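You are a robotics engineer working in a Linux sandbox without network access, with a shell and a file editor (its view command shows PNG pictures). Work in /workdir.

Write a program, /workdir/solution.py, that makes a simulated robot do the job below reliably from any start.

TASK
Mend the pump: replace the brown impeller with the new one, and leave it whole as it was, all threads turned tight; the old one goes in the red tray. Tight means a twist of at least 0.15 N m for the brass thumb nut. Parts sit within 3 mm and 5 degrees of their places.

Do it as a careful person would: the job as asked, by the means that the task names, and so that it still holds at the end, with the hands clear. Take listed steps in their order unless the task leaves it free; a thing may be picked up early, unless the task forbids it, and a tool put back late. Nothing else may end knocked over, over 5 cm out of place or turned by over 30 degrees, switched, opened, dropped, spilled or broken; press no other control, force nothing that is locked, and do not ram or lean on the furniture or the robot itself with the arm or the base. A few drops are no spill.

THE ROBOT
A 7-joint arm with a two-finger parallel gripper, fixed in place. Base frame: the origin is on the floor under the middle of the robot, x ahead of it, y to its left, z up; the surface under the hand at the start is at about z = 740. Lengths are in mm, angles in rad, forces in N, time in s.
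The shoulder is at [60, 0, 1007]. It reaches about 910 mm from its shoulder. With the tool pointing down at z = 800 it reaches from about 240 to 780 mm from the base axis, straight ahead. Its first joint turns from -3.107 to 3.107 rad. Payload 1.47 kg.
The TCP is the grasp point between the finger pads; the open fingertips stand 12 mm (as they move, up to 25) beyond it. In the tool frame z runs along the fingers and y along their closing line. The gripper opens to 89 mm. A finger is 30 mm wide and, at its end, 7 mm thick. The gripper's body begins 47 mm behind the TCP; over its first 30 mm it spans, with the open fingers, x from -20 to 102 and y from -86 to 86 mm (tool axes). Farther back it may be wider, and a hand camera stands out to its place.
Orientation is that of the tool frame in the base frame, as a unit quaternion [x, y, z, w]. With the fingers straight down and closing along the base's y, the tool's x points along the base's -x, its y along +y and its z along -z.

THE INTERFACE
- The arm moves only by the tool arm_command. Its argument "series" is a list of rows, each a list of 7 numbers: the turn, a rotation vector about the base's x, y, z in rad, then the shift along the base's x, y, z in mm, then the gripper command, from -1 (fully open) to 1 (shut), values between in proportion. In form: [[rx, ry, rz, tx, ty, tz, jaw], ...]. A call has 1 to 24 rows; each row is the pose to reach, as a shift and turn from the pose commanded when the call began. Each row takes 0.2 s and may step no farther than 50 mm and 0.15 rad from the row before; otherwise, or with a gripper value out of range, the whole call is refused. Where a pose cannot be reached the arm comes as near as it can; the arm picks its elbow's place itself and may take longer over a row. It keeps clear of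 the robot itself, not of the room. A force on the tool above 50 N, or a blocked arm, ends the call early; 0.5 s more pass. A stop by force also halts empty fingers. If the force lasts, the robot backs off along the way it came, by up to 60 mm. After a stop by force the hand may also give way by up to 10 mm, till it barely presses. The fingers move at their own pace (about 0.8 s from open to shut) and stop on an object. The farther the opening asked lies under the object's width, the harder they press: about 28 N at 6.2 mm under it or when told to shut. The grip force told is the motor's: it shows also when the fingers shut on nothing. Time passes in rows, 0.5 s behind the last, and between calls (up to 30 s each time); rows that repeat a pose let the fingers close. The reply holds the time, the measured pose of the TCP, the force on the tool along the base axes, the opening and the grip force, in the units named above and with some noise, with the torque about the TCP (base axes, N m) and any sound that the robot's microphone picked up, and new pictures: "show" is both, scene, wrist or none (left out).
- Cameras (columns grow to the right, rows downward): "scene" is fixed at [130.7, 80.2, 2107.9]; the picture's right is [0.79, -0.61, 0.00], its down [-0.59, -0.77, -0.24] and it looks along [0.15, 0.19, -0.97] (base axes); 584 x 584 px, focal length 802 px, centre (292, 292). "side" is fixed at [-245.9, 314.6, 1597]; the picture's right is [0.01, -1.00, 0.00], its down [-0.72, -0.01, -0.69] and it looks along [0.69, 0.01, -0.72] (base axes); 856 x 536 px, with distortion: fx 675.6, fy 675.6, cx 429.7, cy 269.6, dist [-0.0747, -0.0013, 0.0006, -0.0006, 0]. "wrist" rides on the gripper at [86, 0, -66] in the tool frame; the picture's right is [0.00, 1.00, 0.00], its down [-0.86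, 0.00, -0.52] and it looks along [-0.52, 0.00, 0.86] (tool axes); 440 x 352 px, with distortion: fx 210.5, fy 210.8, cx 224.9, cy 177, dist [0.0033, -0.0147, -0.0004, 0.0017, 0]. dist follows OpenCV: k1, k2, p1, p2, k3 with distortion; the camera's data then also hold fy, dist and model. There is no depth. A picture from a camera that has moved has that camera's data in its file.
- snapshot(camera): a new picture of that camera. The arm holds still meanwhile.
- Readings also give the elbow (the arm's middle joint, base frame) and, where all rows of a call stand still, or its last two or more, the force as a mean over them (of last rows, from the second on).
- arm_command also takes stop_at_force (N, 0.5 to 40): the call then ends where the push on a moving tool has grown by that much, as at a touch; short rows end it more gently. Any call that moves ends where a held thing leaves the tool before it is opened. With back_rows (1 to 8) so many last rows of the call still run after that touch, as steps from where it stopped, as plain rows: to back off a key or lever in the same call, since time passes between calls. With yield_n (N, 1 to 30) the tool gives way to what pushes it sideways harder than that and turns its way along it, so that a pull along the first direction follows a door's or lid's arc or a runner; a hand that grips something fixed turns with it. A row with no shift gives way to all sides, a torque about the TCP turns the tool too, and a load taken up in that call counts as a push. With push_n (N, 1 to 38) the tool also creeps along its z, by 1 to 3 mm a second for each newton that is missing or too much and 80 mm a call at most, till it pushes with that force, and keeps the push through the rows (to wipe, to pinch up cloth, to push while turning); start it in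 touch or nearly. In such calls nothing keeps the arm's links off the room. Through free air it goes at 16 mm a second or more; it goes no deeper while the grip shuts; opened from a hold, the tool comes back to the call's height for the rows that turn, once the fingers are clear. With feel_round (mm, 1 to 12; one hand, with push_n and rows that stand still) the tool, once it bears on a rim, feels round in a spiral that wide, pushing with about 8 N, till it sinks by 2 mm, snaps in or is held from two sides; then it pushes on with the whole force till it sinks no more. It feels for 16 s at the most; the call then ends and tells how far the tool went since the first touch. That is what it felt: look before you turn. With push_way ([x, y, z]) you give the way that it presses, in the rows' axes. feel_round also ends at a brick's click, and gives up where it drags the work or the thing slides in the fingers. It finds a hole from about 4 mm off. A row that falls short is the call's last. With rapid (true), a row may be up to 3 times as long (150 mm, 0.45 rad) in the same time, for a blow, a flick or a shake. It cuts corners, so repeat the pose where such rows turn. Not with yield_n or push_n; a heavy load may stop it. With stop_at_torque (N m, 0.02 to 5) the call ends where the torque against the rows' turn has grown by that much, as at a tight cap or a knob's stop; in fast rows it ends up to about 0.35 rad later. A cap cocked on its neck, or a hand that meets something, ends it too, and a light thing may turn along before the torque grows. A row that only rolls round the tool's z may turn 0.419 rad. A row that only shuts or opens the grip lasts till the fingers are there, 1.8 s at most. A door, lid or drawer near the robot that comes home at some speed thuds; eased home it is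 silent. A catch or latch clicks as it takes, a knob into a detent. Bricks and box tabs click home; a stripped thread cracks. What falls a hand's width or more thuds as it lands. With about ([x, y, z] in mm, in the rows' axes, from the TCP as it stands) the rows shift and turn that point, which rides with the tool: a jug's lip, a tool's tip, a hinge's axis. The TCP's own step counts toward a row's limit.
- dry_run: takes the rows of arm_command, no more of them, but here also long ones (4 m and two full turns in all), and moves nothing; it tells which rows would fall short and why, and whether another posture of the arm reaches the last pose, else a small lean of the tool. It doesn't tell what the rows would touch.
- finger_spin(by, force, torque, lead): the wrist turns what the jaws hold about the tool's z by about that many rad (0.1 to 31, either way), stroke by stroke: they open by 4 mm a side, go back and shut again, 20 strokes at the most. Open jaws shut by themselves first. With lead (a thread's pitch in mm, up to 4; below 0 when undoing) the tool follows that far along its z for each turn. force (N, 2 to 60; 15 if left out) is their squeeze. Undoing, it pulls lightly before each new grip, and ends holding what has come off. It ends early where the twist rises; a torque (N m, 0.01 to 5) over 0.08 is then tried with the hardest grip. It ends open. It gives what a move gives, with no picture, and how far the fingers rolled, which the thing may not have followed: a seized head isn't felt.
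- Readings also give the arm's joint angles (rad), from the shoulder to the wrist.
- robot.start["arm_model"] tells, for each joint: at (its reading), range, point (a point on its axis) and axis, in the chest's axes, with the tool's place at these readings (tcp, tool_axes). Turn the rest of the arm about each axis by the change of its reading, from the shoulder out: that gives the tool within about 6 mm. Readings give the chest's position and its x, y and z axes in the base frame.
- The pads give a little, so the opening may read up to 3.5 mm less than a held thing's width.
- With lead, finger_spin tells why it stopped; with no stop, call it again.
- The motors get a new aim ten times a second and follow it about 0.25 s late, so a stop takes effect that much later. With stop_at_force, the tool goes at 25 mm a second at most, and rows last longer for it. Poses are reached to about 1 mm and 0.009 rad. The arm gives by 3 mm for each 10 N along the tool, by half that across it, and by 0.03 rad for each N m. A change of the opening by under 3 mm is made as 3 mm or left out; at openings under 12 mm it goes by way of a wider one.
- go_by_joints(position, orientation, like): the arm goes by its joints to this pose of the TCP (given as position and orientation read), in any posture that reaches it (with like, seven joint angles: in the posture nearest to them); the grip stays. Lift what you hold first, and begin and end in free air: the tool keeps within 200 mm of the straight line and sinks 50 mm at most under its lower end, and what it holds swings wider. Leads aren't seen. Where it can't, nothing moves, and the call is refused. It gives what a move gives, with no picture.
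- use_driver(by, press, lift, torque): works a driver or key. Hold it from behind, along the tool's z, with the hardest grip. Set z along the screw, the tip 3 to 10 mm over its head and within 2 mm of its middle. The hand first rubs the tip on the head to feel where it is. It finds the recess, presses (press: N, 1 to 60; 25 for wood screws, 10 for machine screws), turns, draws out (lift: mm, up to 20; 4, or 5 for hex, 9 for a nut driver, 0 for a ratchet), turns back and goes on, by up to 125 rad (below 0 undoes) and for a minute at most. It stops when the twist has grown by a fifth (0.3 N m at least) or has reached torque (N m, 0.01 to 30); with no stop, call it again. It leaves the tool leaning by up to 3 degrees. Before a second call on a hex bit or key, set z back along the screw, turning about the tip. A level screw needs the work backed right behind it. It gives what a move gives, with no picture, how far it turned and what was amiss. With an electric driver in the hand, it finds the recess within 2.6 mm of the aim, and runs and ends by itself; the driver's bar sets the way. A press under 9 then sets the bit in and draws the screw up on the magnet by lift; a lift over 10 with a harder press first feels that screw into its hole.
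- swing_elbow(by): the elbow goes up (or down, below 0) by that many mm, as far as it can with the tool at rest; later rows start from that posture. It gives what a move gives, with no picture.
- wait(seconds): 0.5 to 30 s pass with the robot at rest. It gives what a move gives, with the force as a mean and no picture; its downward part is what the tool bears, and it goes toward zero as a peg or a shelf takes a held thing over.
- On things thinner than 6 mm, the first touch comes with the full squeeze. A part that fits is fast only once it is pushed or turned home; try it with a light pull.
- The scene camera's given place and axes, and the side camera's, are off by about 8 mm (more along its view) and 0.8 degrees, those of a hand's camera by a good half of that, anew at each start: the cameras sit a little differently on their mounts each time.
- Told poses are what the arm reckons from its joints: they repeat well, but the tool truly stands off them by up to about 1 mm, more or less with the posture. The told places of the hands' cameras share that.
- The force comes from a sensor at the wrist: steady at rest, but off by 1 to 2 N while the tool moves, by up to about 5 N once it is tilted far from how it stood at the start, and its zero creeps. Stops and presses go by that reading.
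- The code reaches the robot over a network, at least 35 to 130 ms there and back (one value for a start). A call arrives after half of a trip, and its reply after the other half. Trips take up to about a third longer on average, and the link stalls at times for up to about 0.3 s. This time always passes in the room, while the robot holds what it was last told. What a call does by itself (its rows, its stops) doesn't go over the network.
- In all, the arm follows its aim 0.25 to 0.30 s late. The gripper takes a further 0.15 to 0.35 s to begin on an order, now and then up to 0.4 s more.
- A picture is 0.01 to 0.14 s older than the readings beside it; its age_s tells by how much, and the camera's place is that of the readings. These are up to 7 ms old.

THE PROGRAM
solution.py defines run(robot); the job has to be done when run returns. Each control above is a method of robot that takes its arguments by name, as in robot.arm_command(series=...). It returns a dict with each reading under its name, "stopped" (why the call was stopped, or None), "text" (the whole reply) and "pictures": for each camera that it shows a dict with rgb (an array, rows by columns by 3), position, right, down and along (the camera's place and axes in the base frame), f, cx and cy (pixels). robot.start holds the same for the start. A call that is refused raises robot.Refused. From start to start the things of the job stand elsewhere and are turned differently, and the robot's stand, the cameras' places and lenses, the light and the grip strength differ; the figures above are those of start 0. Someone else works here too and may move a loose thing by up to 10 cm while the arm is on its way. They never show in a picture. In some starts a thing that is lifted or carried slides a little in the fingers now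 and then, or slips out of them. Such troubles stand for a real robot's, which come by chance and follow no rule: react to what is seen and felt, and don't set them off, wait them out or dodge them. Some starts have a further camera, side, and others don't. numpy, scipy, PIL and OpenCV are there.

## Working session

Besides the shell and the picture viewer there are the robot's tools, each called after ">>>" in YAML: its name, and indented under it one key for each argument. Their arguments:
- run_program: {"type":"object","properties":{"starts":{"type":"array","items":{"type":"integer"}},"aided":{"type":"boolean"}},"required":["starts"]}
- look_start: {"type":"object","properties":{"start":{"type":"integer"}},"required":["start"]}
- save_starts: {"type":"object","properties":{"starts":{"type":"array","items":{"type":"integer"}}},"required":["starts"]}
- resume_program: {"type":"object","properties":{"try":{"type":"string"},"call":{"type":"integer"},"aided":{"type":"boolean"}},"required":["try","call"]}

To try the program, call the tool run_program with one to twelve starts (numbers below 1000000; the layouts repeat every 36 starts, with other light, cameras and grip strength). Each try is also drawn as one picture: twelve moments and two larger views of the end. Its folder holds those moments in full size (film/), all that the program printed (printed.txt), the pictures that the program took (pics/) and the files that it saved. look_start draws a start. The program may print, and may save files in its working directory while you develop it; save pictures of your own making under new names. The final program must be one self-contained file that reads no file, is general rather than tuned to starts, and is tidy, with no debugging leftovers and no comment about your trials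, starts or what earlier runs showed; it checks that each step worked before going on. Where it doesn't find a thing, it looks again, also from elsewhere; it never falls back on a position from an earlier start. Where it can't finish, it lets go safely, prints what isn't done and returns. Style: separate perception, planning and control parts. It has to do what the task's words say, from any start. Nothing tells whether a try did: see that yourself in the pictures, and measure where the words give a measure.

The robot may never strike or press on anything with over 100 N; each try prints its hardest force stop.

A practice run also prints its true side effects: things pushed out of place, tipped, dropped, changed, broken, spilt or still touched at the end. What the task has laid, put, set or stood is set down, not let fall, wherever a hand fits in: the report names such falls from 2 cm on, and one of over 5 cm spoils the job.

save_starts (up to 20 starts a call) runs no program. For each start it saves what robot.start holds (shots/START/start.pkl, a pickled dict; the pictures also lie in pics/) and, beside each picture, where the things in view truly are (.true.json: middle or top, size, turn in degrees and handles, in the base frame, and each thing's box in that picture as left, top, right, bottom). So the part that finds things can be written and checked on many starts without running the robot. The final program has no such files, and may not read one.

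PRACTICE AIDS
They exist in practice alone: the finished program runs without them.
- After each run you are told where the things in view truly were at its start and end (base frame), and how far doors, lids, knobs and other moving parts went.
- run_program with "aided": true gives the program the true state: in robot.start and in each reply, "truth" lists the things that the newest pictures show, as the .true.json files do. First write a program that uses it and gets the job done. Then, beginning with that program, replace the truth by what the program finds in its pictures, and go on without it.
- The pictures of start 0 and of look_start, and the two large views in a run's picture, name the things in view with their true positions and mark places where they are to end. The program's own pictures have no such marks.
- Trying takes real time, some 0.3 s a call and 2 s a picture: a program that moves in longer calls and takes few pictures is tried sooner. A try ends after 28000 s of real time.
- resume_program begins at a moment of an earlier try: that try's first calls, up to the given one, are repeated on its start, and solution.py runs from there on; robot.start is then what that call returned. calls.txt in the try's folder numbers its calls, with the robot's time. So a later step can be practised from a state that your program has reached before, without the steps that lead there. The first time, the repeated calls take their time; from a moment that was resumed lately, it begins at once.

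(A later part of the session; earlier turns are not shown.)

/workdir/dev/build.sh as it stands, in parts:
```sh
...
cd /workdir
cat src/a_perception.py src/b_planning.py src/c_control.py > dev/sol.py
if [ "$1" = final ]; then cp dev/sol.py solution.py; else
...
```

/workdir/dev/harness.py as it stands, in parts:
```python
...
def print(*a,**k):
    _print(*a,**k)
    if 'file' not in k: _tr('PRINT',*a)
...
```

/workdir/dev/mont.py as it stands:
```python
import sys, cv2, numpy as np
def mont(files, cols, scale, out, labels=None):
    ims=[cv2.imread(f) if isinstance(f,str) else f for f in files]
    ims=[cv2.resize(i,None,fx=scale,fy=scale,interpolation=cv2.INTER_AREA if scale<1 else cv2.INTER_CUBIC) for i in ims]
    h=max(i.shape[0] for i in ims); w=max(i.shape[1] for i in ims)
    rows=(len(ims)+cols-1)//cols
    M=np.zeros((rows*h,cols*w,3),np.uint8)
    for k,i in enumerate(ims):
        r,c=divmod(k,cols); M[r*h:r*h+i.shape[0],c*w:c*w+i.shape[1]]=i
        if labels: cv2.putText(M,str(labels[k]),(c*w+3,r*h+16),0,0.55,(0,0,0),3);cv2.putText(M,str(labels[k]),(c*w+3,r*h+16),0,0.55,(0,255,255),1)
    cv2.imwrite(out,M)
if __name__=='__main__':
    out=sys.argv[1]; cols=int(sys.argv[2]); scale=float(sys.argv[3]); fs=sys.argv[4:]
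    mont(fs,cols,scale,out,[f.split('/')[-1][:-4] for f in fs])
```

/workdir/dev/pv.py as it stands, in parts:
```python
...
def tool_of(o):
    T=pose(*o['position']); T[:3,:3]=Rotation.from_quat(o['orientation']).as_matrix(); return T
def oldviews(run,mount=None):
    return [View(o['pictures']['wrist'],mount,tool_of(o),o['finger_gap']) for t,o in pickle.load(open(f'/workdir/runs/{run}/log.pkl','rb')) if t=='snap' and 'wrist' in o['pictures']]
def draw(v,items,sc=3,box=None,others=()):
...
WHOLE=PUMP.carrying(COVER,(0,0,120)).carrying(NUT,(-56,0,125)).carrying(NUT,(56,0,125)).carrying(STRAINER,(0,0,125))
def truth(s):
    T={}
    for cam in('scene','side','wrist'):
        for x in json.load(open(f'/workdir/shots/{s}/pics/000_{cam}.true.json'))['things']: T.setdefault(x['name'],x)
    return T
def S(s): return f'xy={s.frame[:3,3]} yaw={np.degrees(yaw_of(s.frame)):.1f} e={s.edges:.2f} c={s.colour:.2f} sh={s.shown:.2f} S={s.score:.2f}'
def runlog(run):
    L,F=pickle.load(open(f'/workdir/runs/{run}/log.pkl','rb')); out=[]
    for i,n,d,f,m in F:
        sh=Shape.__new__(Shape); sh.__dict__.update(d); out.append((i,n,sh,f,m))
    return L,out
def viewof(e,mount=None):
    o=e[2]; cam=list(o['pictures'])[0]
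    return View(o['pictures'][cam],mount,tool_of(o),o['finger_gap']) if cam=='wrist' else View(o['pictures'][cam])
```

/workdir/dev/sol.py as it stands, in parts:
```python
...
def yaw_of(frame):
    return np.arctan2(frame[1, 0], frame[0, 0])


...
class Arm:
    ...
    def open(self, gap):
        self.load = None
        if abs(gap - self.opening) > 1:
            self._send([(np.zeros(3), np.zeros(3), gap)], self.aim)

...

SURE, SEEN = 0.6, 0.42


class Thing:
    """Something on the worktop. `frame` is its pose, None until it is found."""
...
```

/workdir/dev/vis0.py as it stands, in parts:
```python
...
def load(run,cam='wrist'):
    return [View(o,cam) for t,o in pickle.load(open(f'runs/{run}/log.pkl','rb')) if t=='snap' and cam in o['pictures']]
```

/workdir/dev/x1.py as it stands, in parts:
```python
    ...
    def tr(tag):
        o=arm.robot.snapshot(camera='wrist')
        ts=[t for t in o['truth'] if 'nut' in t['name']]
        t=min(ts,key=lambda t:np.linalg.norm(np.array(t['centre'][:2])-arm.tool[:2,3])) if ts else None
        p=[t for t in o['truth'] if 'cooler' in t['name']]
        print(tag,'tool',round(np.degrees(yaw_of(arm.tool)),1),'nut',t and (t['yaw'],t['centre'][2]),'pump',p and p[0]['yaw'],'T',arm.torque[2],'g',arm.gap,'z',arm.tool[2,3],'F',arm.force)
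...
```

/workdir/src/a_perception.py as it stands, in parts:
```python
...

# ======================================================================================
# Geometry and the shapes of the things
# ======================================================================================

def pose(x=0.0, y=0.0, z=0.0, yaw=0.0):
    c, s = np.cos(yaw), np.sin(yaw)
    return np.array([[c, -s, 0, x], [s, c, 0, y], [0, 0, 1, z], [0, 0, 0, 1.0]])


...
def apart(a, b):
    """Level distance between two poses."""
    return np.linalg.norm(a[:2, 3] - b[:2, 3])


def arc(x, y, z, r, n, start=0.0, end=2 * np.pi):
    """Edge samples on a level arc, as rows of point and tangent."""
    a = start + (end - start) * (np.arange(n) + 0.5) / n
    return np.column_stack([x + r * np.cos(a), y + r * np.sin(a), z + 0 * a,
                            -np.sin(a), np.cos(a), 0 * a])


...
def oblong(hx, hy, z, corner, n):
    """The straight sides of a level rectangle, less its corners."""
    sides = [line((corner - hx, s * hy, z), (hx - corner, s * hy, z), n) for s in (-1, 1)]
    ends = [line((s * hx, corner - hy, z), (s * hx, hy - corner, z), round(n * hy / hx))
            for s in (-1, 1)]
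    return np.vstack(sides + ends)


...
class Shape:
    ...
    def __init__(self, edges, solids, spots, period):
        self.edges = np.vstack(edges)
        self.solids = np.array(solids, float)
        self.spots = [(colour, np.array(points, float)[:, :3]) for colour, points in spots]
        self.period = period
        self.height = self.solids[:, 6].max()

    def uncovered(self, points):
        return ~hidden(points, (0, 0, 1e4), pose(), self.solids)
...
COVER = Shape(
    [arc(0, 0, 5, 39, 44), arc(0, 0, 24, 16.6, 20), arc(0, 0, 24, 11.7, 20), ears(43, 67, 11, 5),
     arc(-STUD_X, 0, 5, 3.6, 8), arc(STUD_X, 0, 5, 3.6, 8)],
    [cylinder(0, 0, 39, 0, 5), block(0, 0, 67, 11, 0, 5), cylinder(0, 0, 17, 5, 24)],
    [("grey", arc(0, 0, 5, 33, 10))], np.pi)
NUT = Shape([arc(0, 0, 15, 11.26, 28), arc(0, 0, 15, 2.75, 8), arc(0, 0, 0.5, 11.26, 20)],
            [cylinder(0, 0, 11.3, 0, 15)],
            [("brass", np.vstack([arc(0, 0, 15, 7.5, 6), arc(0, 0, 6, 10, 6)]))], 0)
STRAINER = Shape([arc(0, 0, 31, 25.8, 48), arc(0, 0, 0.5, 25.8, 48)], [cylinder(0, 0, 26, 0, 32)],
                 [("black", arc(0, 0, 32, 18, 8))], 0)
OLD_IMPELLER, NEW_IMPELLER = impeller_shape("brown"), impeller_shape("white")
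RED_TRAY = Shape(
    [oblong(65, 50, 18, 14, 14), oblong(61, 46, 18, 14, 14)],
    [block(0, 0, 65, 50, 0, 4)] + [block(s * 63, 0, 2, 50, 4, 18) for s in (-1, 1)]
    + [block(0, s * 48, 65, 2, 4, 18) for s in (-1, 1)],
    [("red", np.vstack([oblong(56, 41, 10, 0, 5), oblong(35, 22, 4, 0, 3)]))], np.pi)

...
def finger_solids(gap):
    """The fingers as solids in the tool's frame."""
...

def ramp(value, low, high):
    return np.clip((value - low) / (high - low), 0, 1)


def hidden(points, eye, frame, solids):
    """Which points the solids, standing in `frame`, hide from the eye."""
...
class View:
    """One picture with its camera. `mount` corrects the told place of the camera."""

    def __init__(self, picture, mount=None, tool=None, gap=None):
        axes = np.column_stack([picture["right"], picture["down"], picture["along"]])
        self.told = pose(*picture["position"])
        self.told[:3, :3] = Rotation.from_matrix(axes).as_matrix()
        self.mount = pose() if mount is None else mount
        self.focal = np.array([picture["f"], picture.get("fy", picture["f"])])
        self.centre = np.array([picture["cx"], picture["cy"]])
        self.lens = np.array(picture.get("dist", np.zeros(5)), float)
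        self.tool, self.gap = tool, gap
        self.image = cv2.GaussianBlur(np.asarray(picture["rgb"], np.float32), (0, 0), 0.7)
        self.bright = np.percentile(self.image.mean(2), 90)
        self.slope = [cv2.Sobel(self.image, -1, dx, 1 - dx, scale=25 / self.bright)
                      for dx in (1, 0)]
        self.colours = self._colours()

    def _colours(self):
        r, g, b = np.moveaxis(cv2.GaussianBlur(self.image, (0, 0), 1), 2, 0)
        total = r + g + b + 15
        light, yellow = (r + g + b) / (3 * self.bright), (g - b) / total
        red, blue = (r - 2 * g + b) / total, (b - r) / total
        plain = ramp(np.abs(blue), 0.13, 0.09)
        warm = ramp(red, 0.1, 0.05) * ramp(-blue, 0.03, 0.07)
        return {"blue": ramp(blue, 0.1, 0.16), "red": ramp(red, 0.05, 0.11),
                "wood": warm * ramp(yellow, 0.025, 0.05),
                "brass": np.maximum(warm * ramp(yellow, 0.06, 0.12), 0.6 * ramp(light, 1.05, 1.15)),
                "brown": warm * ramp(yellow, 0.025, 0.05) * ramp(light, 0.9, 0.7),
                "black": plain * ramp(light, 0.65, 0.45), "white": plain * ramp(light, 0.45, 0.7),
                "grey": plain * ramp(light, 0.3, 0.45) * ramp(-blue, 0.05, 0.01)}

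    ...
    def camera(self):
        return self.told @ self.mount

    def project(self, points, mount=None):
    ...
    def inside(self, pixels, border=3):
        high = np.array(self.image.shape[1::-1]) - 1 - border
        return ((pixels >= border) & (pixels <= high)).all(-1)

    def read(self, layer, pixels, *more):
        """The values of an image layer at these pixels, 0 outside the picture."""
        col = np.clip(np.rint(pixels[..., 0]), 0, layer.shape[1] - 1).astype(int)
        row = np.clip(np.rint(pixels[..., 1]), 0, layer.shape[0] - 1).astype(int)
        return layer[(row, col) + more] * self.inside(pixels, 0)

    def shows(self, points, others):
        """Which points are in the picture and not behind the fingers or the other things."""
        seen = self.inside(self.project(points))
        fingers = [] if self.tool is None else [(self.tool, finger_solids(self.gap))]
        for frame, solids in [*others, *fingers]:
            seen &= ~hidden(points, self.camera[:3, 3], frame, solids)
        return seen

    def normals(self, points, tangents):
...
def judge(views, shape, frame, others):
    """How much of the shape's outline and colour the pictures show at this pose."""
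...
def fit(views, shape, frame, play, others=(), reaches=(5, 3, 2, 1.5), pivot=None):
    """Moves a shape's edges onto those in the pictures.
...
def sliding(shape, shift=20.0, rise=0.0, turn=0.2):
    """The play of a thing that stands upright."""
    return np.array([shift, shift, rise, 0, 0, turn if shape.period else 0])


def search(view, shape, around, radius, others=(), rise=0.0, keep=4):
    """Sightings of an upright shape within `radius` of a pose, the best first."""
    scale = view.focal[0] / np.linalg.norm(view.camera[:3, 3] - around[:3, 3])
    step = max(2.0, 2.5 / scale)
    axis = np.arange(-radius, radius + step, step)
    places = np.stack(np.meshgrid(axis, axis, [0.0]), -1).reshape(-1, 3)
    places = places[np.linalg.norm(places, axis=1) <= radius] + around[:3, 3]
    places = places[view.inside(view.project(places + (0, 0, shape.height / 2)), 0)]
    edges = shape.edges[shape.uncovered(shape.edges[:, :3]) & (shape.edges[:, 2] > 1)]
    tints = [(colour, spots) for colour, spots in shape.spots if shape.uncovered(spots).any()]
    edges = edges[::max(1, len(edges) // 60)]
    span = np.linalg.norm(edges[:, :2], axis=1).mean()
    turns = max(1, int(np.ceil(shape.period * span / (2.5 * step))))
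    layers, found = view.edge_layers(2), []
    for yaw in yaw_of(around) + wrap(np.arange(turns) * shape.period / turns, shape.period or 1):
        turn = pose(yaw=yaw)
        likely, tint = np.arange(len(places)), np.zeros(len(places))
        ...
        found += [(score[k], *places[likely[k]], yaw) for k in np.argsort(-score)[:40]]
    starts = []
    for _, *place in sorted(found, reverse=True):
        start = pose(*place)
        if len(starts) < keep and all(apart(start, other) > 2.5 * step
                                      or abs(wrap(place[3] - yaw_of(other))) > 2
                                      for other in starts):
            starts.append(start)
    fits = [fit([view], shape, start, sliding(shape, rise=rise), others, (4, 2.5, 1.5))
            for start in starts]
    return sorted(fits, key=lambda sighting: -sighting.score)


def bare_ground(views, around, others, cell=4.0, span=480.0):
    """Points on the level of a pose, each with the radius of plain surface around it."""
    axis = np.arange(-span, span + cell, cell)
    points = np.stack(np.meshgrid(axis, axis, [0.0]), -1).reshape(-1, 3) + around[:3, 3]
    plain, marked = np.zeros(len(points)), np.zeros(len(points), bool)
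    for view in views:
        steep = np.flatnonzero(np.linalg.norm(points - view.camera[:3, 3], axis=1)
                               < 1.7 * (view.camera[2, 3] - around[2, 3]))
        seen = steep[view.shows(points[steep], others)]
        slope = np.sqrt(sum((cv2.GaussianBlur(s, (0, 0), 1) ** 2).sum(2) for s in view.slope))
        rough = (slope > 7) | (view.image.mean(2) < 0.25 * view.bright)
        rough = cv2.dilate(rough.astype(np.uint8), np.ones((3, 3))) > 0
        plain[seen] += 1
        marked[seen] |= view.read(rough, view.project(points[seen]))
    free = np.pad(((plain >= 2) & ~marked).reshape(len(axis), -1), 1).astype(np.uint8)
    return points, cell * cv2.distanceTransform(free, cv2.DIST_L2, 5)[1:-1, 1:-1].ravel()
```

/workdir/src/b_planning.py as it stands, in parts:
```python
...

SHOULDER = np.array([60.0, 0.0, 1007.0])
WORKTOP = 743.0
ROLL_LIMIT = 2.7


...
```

```bash
cd /workdir && cat > dev/t7.py <<'EOF'
from pv import *
for run in sys.argv[1:]:
    L,F=runlog(run)
    for i,n,sh,f,m in F:
        if n in('measure_pump',) or (n=='spot' and sh.height>130):
            t=[x for x in L[i][2].get('truth',[]) if 'cooler' in x['name']]
            if not t: continue
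            t=t[0]; y=np.radians(t['yaw']); c=np.array(t['centre'][:2])-9.2*np.array([-np.sin(y),np.cos(y)])
            print(run,i,n[:7],L[i][1][:24].ljust(24),f[:2,3]-c,round(np.degrees(yaw_of(f))-t['yaw'],1),c)
EOF
cd dev && python3 t7.py 018_start11 018_start0 | cut -c5-
```

```text
start11 12 spot overhead.look.picture    [0.47 0.04] 0.0 [215.49 569.49]
start11 13 measure measure_pump.look.pictur [0.25 0.49] 0.1 [215.49 569.49]
start11 15 spot overhead.look.picture    [0.01 0.2 ] 0.1 [215.49 569.49]
start11 16 measure measure_pump.look.pictur [ 0.87 -0.15] -0.1 [215.49 569.49]
start11 18 spot overhead.look.picture    [ 0.11 -0.05] 0.3 [216.49 569.49]
start11 19 measure measure_pump.look.pictur [-0.22  0.51] 0.3 [216.49 569.49]
start11 21 spot overhead.look.picture    [0.13 0.82] -0.0 [216.49 569.49]
start11 22 measure measure_pump.look.pictur [0.06 0.57] -0.1 [216.49 569.49]
start11 24 spot overhead.look.picture    [0.3  0.81] -0.0 [216.49 569.49]
start11 25 measure measure_pump.look.pictur [0.09 0.77] -0.1 [216.49 569.49]
start11 26 spot overhead.look.picture    [0.06 0.8 ] -0.3 [216.49 569.49]
start11 61 spot overhead.look.picture    [0.8  0.25] -0.3 [216.49 569.49]
start11 63 spot overhead.look.picture    [0.28 1.1 ] 0.0 [216.49 569.49]
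start11 64 measure measure_pump.look.pictur [0.58 1.58] -0.1 [216.49 569.49]
start11 67 spot overhead.look.picture    [-0.21  0.99] -0.1 [216.49 569.49]
start11 68 measure measure_pump.look.pictur [-0.3   1.56] -0.2 [216.49 569.49]
start11 71 spot overhead.look.picture    [-0.47  1.73] -0.1 [216.49 569.49]
start11 72 measure measure_pump.look.pictur [-0.01  2.1 ] -0.3 [216.49 569.49]
start11 75 spot overhead.look.picture    [-0.88  0.78] -0.7 [216.73 568.27]
start11 76 measure measure_pump.look.pictur [-1.05  1.3 ] -0.2 [216.73 568.27]
start11 79 spot overhead.look.picture    [-0.57  0.11] -0.2 [216.96 570.06]
start11 80 measure measure_pump.look.pictur [ 0.97 -0.23] 0.1 [216.96 570.06]
start0 22 spot overhead.look.picture    [-0.03 -0.43] 0.4 [321.49 463.49]
start0 23 measure measure_pump.look.pictur [ 0.22 -0.65] 0.4 [321.49 463.49]
start0 25 spot overhead.look.picture    [0.14 0.73] 0.3 [321.49 462.49]
start0 26 measure measure_pump.look.pictur [0.11 0.38] 0.2 [321.49 462.49]
start0 28 spot overhead.look.picture    [0.18 0.6 ] 0.3 [321.49 462.49]
start0 29 measure measure_pump.look.pictur [0.45 0.28] 0.3 [321.49 462.49]
start0 31 spot overhead.look.picture    [ 0.06 -0.23] 0.5 [321.49 462.49]
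start0 32 measure measure_pump.look.pictur [ 0.22 -0.15] 0.4 [321.49 462.49]
start0 34 spot overhead.look.picture    [0.29 0.05] 0.4 [321.49 462.49]
start0 35 measure measure_pump.look.pictur [ 0.28 -0.36] 0.4 [321.49 462.49]
start0 36 spot overhead.look.picture    [-0.45 -0.38] 0.7 [321.49 461.49]
start0 39 spot overhead.look.picture    [0.31 0.4 ] 0.5 [321.49 461.49]
start0 40 measure measure_pump.look.pictur [0.56 0.07] 0.4 [321.49 461.49]
start0 43 spot overhead.look.picture    [0.12 0.36] 0.4 [321.49 461.49]
start0 44 measure measure_pump.look.pictur [0.22 0.  ] 0.5 [321.49 461.49]
start0 47 spot overhead.look.picture    [ 0.49 -0.1 ] 0.5 [321.49 461.49]
start0 48 measure measure_pump.look.pictur [ 1.01 -0.17] 0.3 [321.49 461.49]
start0 51 spot overhead.look.picture    [ 0.13 -0.42] 0.6 [322.27 460.73]
start0 52 measure measure_pump.look.pictur [ 0.11 -0.93] 0.7 [322.27 460.73]
```

```bash
cd /workdir && python3 - <<'EOF'
import pickle,sys,glob
seen=set()
for r in ['018_start11','018_start0','018_start14']:
    L,F=pickle.load(open(f'runs/{r}/log.pkl','rb'))
    for e in L:
        s=e[2].get('stopped')
        if s and s[17:60] not in seen: seen.add(s[17:60]); print(s)
EOF
grep -h "STOP" runs/01[6-8]*/trace.txt | sed 's/.*STOP//' | cut -c17-330 | sed 's/[-0-9.]\+/N/g' | sort | uniq -c | sort -rn | head; grep -rh "commanded pose" runs/0*/printed.txt | sed 's/.*stop=//' | sed 's/[-0-9.]\+/N/g' | sort | uniq -c | sort -rn | cut -c1-420 | head -8
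```

```text
     21 N: the force on the tool changed by as much as was asked; the commanded pose now lies on the r 
     13 N: the force on the tool changed by as much as was asked; the commanded pose now lies on the ro 
      4 N: the torque grew by the amount asked; the commanded pose is now the measured one 
      1 N: the held thing left the tool; the commanded pose is now the measured one 
      1 N: it sank and bears again, or is held from two sides; the commanded pose is now the measured o m[N, N, N] | the tool went since the first touch: [N, N, N]
     22 stopped in row N: the force on the tool changed by as much as was asked; the commanded pose now lies on the row's line, as far along as the tool got
     22       stopped in row N: the force on the tool changed by as much as was asked; the commanded pose now lies on the row's line, as far along as the tool got
      3 stopped in row N: it sank and bears again, or is held from two sides; the commanded pose is now the measured one
      3       mean force: [N, N, N] | the tool went since the first touch: [N, N, N] | stopped in row N: it sank and bears again, or is held from two sides; the commanded pose is now the measured one
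      1 stopped in row N: the torque grew by the amount asked; the commanded pose is now the measured one
      1       stopped in row N: the torque grew by the amount asked; the commanded pose is now the measured one
```

```bash
cd /workdir && cp -r src src_018 && python3 - <<'EOF'
import re
p='src/a_perception.py'; s=open(p).read()

s=s.replace('''    """One picture with its camera. `mount` corrects the told place of the camera."""

    def __init__(self, picture, mount=None, tool=None, gap=None):''','''    """One picture with its camera.

    `mount` corrects the told place of the camera. `hand` lists the pose and solids of
    what rides in front of it: the fingers, then a part that they hold.
    """

    def __init__(self, picture, mount=None, hand=()):''')
s=s.replace('''        self.tool, self.gap = tool, gap
''','''        self.hand = list(hand)
''')
s=s.replace('''        self.colours = self._colours()

''','''        self.colours, self.plain = self._colours(), self._plain()

    def _plain(self):
        slope = np.sqrt(sum((cv2.GaussianBlur(s, (0, 0), 1) ** 2).sum(2) for s in self.slope))
        return cv2.erode((slope < 7).astype(np.uint8), np.ones((3, 3))) > 0

''')
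s=s.replace('''        fingers = [] if self.tool is None else [(self.tool, finger_solids(self.gap))]
        for frame, solids in [*others, *fingers]:
            seen &= ~hidden(points, self.camera[:3, 3], frame, solids)
        return seen
''','''        for frame, solids in [*others, *self.hand]:
            seen &= ~hidden(points, self.camera[:3, 3], frame, solids)
        return seen

    def overlooks(self, points):
        """Which points the camera looks down on steeply enough to judge them."""
        way = self.camera[:3, 3] - points
        return np.linalg.norm(way, axis=-1) < 1.7 * way[..., 2]
''')
s=s.replace('''        self.height = self.solids[:, 6].max()
''','''        self.height = self.solids[:, 6].max()
        self.radius = np.linalg.norm(self.edges[:, :2], axis=1).max()
''')
s=s.replace('''    places = places[view.inside(view.project(places + (0, 0, shape.height / 2)), 0)]
''','''    places = places[view.inside(view.project(places + (0, 0, shape.height / 3)), -10)]
    halo = view.project(places[:, None] + arc(0, 0, 0, shape.radius + 5 + 5 / scale, 16)[:, :3])
    places = places[view.read(view.plain, halo).mean(1) > 0.15] if radius > 40 else places
''')
s=s.replace('''    fits = [fit([view], shape, start, sliding(shape, rise=rise), others, (4, 2.5, 1.5))
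            for start in starts]
    return sorted(fits, key=lambda sighting: -sighting.score)
''','''    return best_first(fit([view], shape, start, sliding(shape, rise=rise), others,
                          (4, 4, 3, 2, 1.5)) for start in starts)


def best_first(sightings):
    return sorted(sightings, key=lambda sighting: -sighting.score)


def locate(views, shape, around, radius, others):
    """Sightings of an upright shape, each tested in all the views that ought to show it."""
    found = []
    for view in views:
        for seen in search(view, shape, around, radius, others, rise=4):
            if seen.score > SEEN and all(apart(seen.frame, old.frame) > 6 for old in found):
                witnesses = [other for other in views if other is view
                             or other.overlooks(seen.frame[:3, 3])
                             and judge([other], shape, seen.frame, others).shown > 0.6]
                found.append(fit(witnesses, shape, seen.frame, sliding(shape, rise=4), others))
                found[-1].score *= 1.0 if len(witnesses) > 1 else 0.75
    return best_first(seen for seen in found if seen.score > SEEN)
''')
s=s.replace('''        steep = np.flatnonzero(np.linalg.norm(points - view.camera[:3, 3], axis=1)
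                               < 1.7 * (view.camera[2, 3] - around[2, 3]))
        seen = steep[view.shows(points[steep], others)]
        slope = np.sqrt(sum((cv2.GaussianBlur(s, (0, 0), 1) ** 2).sum(2) for s in view.slope))
        rough = (slope > 7) | (view.image.mean(2) < 0.25 * view.bright)
        rough = cv2.dilate(rough.astype(np.uint8), np.ones((3, 3))) > 0
        plain[seen] += 1
''','''        steep = np.flatnonzero(view.overlooks(points))
        seen = steep[view.shows(points[steep], others)]
        rough = ~view.plain | (view.image.mean(2) < 0.25 * view.bright)
        plain[seen] += 1
''')
s=s.replace('''def ramp(value, low, high):''','''SURE, SEEN = 0.6, 0.42


def ramp(value, low, high):''')
s=s.replace('''# ======================================================================================

SURE, SEEN''','''# ======================================================================================

SURE, SEEN''')
open(p,'w').write(s)
p='dev/pv.py'; s=open(p).read()
s=s.replace("View(o['pictures']['wrist'],mount,tool_of(o),o['finger_gap'])","View(o['pictures']['wrist'],mount,[(tool_of(o),finger_solids(o['finger_gap']))])")
s=s.replace("View(o['pictures'][cam],mount,tool_of(o),o['finger_gap'])","View(o['pictures'][cam],mount,[(tool_of(o),finger_solids(o['finger_gap']))])")
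s=s.replace("sh.__dict__.update(d);","sh.__dict__.update(d); sh.radius=np.linalg.norm(sh.edges[:,:2],axis=1).max();")
open(p,'w').write(s)
EOF
cat > dev/t8.py <<'EOF'
from pv import *
for run in sys.argv[1:]:
    L,F=runlog(run); ck=pickle.load(open(f'/workdir/runs/{run}/ck1.pkl','rb')); mount=ck[3]['mount']; pf=ck[4][0]['frame']
    cal=[e for e in L if 'calibrate' in e[1]][-7:]; sur=[e for e in L if 'survey' in e[1]][:5]
    views=[viewof(e,mount) for e in cal+sur]; level=pose(*pf[:2,3],pf[2,3]-3); tr=truth(int(run.split('start')[1]))
    for nm,sh in (('new impeller',NEW_IMPELLER),('pump scrap',RED_TRAY),('x',NUT),('x',COVER),('x',STRAINER),('x',OLD_IMPELLER)):
        t=time.time(); f=locate(views,sh,level,520,[(pf,WHOLE.solids)])
        print(run,nm,tr.get(nm,{}).get('centre',tr.get(nm,{}).get('top')),round(time.time()-t,1),'s')
        for x in f[:3]: print('     ',S(x))
EOF
cd dev && python3 t8.py 018_start11 018_start0 018_start14 018_start2 2>&1 | tail -70
```

```text
018_start11 new impeller [107.0, 660.0, 761.0] 16.3 s
      xy=[107.4  661.16 744.08] yaw=11.2 e=0.80 c=0.96 sh=0.91 S=0.78
      xy=[269.21  49.3  740.9 ] yaw=10.8 e=0.52 c=0.91 sh=0.89 S=0.49
      xy=[-156.73  282.43  740.04] yaw=18.4 e=0.49 c=1.00 sh=0.89 S=0.49
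018_start11 pump scrap [385.0, 484.0, 750.0] 21.3 s
      xy=[384.77 485.72 746.68] yaw=-44.8 e=0.73 c=0.99 sh=0.93 S=0.73
      xy=[385.92 482.7  740.33] yaw=-45.0 e=0.73 c=0.98 sh=0.94 S=0.73
      xy=[378.3  490.54 740.23] yaw=-44.8 e=0.69 c=0.97 sh=0.93 S=0.68
018_start11 x None 2.3 s
018_start11 x None 41.5 s
      xy=[-196.03  297.9   743.43] yaw=65.7 e=0.53 c=0.82 sh=0.94 S=0.47
      xy=[-167.11  286.79  740.01] yaw=64.8 e=0.48 c=0.89 sh=0.95 S=0.45
      xy=[-223.2  474.1  741.3] yaw=-18.2 e=0.60 c=1.00 sh=0.32 S=0.45
018_start11 x None 3.2 s
      xy=[-73.31 202.84 743.4 ] yaw=0.0 e=0.43 c=1.00 sh=0.68 S=0.43
018_start11 x None 3.4 s
018_start0 new impeller [341.0, 200.0, 755.0] 16.1 s
      xy=[341.88 200.12 738.69] yaw=-6.3 e=0.78 c=0.98 sh=0.85 S=0.77
      xy=[301.64  15.55 742.67] yaw=30.2 e=0.47 c=1.00 sh=0.89 S=0.47
      xy=[-51.18 304.52 740.58] yaw=7.2 e=0.47 c=0.99 sh=0.89 S=0.47
018_start0 pump scrap [491.0, 378.0, 750.0] 19.6 s
      xy=[486.09 383.7  739.71] yaw=-44.7 e=0.72 c=0.99 sh=0.86 S=0.71
      xy=[495.3  379.54 741.77] yaw=-44.6 e=0.69 c=0.98 sh=0.93 S=0.68
      xy=[490.12 385.35 737.37] yaw=-44.7 e=0.67 c=0.99 sh=0.92 S=0.67
018_start0 x None 2.3 s
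      xy=[628.74 780.22 742.97] yaw=0.0 e=0.77 c=0.55 sh=0.86 S=0.42
018_start0 x None 37.7 s
      xy=[-44.74 444.01 740.29] yaw=47.8 e=0.48 c=0.88 sh=0.90 S=0.45
      xy=[-94.61 409.13 744.82] yaw=-54.3 e=0.46 c=0.87 sh=0.66 S=0.42
018_start0 x None 3.2 s
      xy=[-65.3  190.83 743.79] yaw=0.0 e=0.42 c=1.00 sh=0.69 S=0.42
018_start0 x None 3.3 s
018_start14 new impeller [503.0, 426.0, 761.0] 16.6 s
      xy=[502.21 425.95 745.29] yaw=1.5 e=0.77 c=1.00 sh=0.91 S=0.77
      xy=[323.1  115.56 743.46] yaw=-35.2 e=0.46 c=0.98 sh=0.89 S=0.46
      xy=[287.84 103.94 740.05] yaw=-3.8 e=0.46 c=0.96 sh=0.89 S=0.45
018_start14 pump scrap [562.0, 520.0, 750.0] 19.1 s
      xy=[557.85 527.1  739.91] yaw=-44.9 e=0.64 c=0.99 sh=0.93 S=0.64
      xy=[562.49 521.36 746.25] yaw=-45.0 e=0.64 c=1.00 sh=0.94 S=0.64
      xy=[562.19 516.79 742.86] yaw=-45.0 e=0.63 c=0.99 sh=0.95 S=0.63
018_start14 x None 2.3 s
018_start14 x None 43.8 s
018_start14 x None 3.0 s
018_start14 x None 3.1 s
018_start2 new impeller [278.0, 356.0, 761.0] 16.8 s
      xy=[278.24 354.66 744.32] yaw=-29.2 e=0.81 c=0.99 sh=0.95 S=0.80
      xy=[298.76  17.18 741.16] yaw=28.6 e=0.48 c=1.00 sh=0.89 S=0.48
      xy=[305.83  80.04 748.16] yaw=-28.7 e=0.46 c=0.96 sh=0.83 S=0.45
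018_start2 pump scrap [491.0, 378.0, 750.0] 20.6 s
      xy=[491.22 376.87 747.85] yaw=-45.4 e=0.73 c=0.99 sh=0.94 S=0.72
      xy=[489.53 373.97 746.57] yaw=-45.0 e=0.67 c=0.98 sh=0.87 S=0.66
      xy=[486.9  380.61 738.23] yaw=-45.3 e=0.64 c=0.97 sh=0.90 S=0.63
018_start2 x None 2.4 s
      xy=[630.23 791.3  742.48] yaw=0.0 e=0.80 c=0.55 sh=0.86 S=0.44
018_start2 x None 38.4 s
018_start2 x None 3.4 s
      xy=[-87.03 180.87 740.84] yaw=0.0 e=0.60 c=1.00 sh=0.77 S=0.60
018_start2 x None 3.5 s
```

```bash
cd /workdir/dev && cat > t9.py <<'EOF'
from pv import *
run='018_start0'; L,F=runlog(run); ck=pickle.load(open(f'/workdir/runs/{run}/ck1.pkl','rb')); mount=ck[3]['mount']
fr=pose(491.3,377.7,746,-np.pi/4); ims=[]
for e in L:
    t=[x for x in e[2].get('truth',[]) if x['name']=='red tray']
    if t: print(t[0]); break
sc=[]
for k,e in enumerate(L[:45]):
    if 'wrist' not in e[2]['pictures']: continue
    v=viewof(e,mount); s=judge([v],RED_TRAY,fr,())
    if s.shown>0.85: sc.append((np.linalg.norm(v.camera[:3,3]-fr[:3,3]),k))
for d,k in sorted(sc)[:6]:
    ims.append(draw(viewof(L[k],mount),[(RED_TRAY,fr)],4,70))
mont(ims,3,1,'/workdir/dev/v/a.png',[str(k) for d,k in sorted(sc)[:6]])
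EOF
python3 t9.py
```

```text
{'name': 'red tray', 'centre': [491.0, 378.0, 755.0], 'size': [130.0, 100.0, 18.0], 'yaw': -45.0, 'tilt': 0, 'foot_top_z': [746.0, 764.0]}
```

View /workdir/dev/v/a.png

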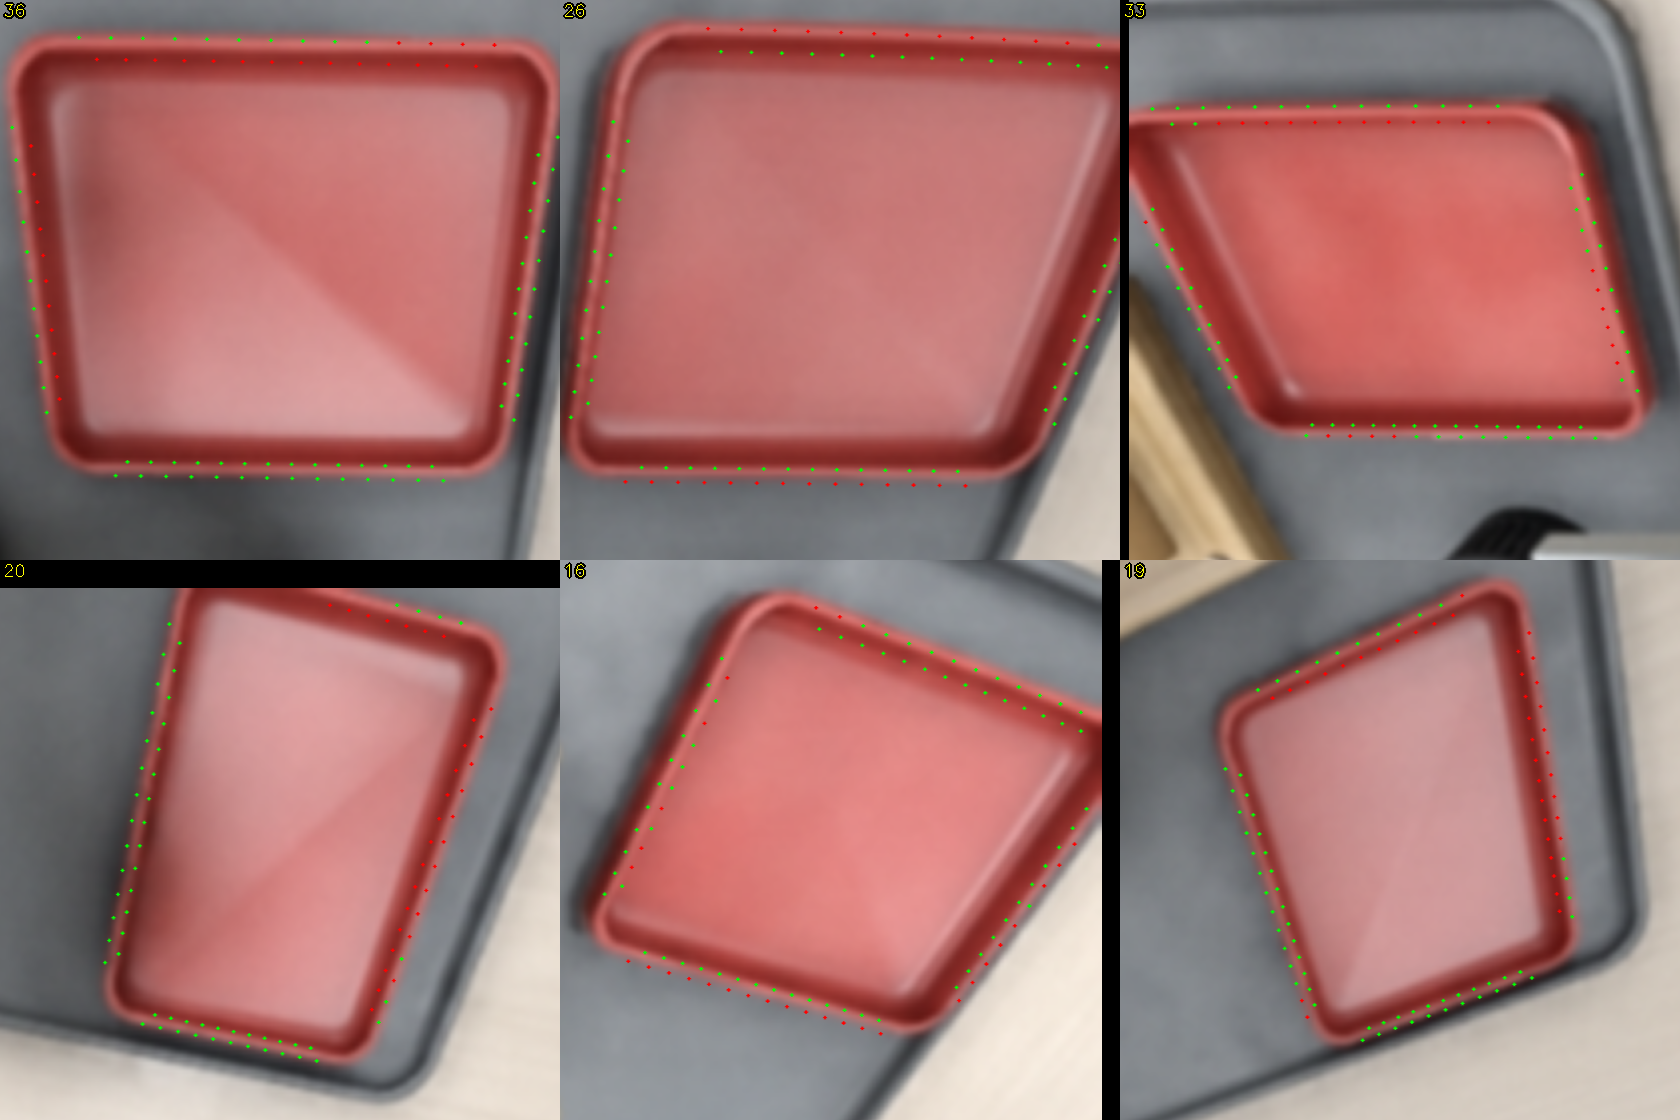

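```bash
cd /workdir && python3 - <<'EOF'
p='src/a_perception.py'; s=open(p).read()
s=s.replace('''[oblong(65, 50, 18, 14, 14), oblong(61, 46, 18, 14, 14)],''','''[oblong(64.8, 49.8, 17, 14, 14), oblong(57, 42, 3, 14, 8)],''')
s=s.replace('''    [("red", np.vstack([oblong(56, 41, 10, 0, 5), oblong(35, 22, 4, 0, 3)]))], np.pi)''','''    [("red", oblong(61, 46, 18, 6, 5)), ("not red", oblong(70, 55, 18, 6, 5))], np.pi)''')
s=s.replace('''"red": ramp(red, 0.05, 0.11),
''','''"red": ramp(red, 0.05, 0.11),
                "not red": ramp(red, 0.11, 0.05),
''')
s=s.replace('''def pose(x=0.0,''','''SHOULDER = np.array([60.0, 0.0, 1007.0])


def pose(x=0.0,''',1)
s=s.replace('''    places = places[view.inside(view.project(places + (0, 0, shape.height / 3)), -10)]
''','''    out = np.linalg.norm((places - SHOULDER)[:, :2], axis=1)
    places = places[(out > 280) & (out < 860) & view.overlooks(places)
                    & view.inside(view.project(places + (0, 0, shape.height / 3)), -10)]
''')
open(p,'w').write(s)
p='src/b_planning.py'; s=open(p).read()
s=s.replace('SHOULDER = np.array([60.0, 0.0, 1007.0])\n','')
open(p,'w').write(s)
EOF
cd dev && sed -i "s/,('x',NUT),('x',COVER),('x',STRAINER),('x',OLD_IMPELLER))/)/" t8.py && python3 t8.py 018_start11 018_start0 018_start14 018_start2 2>&1 | tail -70
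```

```text
018_start11 new impeller [107.0, 660.0, 761.0] 14.5 s
      xy=[107.4  661.16 744.08] yaw=11.2 e=0.80 c=0.96 sh=0.91 S=0.78
      xy=[-213.32  381.74  741.32] yaw=13.4 e=0.62 c=1.00 sh=0.53 S=0.46
      xy=[-128.15  318.2   741.8 ] yaw=10.5 e=0.46 c=0.99 sh=0.90 S=0.46
018_start11 pump scrap [385.0, 484.0, 750.0] 10.9 s
      xy=[385.05 485.44 747.26] yaw=-44.9 e=0.80 c=0.93 sh=0.90 S=0.76
      xy=[391.29 479.24 740.77] yaw=-44.8 e=0.67 c=0.86 sh=0.90 S=0.61
      xy=[395.05 477.22 736.99] yaw=-44.8 e=0.69 c=0.81 sh=0.90 S=0.61
018_start0 new impeller [341.0, 200.0, 755.0] 12.7 s
      xy=[341.88 200.12 738.69] yaw=-6.3 e=0.78 c=0.98 sh=0.85 S=0.77
      xy=[418.38  36.67 740.32] yaw=-25.3 e=0.47 c=0.94 sh=0.89 S=0.45
      xy=[-34.67 439.82 744.56] yaw=0.9 e=0.44 c=1.00 sh=0.89 S=0.44
018_start0 pump scrap [491.0, 378.0, 750.0] 10.2 s
      xy=[493.07 378.07 743.22] yaw=-46.0 e=0.72 c=0.94 sh=0.90 S=0.70
      xy=[497.75 372.66 742.21] yaw=-44.4 e=0.70 c=0.82 sh=0.91 S=0.62
      xy=[487.57 385.19 736.7 ] yaw=-44.2 e=0.61 c=0.79 sh=0.88 S=0.53
018_start14 new impeller [503.0, 426.0, 761.0] 11.3 s
      xy=[502.21 425.95 745.29] yaw=1.5 e=0.77 c=1.00 sh=0.91 S=0.77
      xy=[323.1  115.56 743.46] yaw=-35.2 e=0.46 c=0.98 sh=0.89 S=0.46
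      xy=[338.56 100.86 742.97] yaw=26.1 e=0.45 c=0.98 sh=0.89 S=0.45
018_start14 pump scrap [562.0, 520.0, 750.0] 9.4 s
      xy=[561.91 517.98 742.48] yaw=-44.7 e=0.72 c=0.93 sh=0.91 S=0.69
      xy=[566.79 513.24 742.05] yaw=-45.0 e=0.70 c=0.83 sh=0.91 S=0.63
      xy=[554.99 526.48 738.36] yaw=-44.1 e=0.59 c=0.76 sh=0.88 S=0.51
018_start2 new impeller [278.0, 356.0, 761.0] 13.8 s
      xy=[278.24 354.66 744.32] yaw=-29.2 e=0.81 c=0.99 sh=0.95 S=0.80
      xy=[ -2.42 458.85 738.35] yaw=13.7 e=0.44 c=0.94 sh=0.89 S=0.43
      xy=[364.21  87.79 745.3 ] yaw=19.8 e=0.43 c=0.98 sh=0.89 S=0.43
018_start2 pump scrap [491.0, 378.0, 750.0] 10.0 s
      xy=[491.99 376.57 747.93] yaw=-45.2 e=0.79 c=0.94 sh=0.86 S=0.76
      xy=[497.69 370.07 741.28] yaw=-45.4 e=0.68 c=0.83 sh=0.87 S=0.61
      xy=[486.16 383.4  737.59] yaw=-45.0 e=0.62 c=0.76 sh=0.82 S=0.53
```

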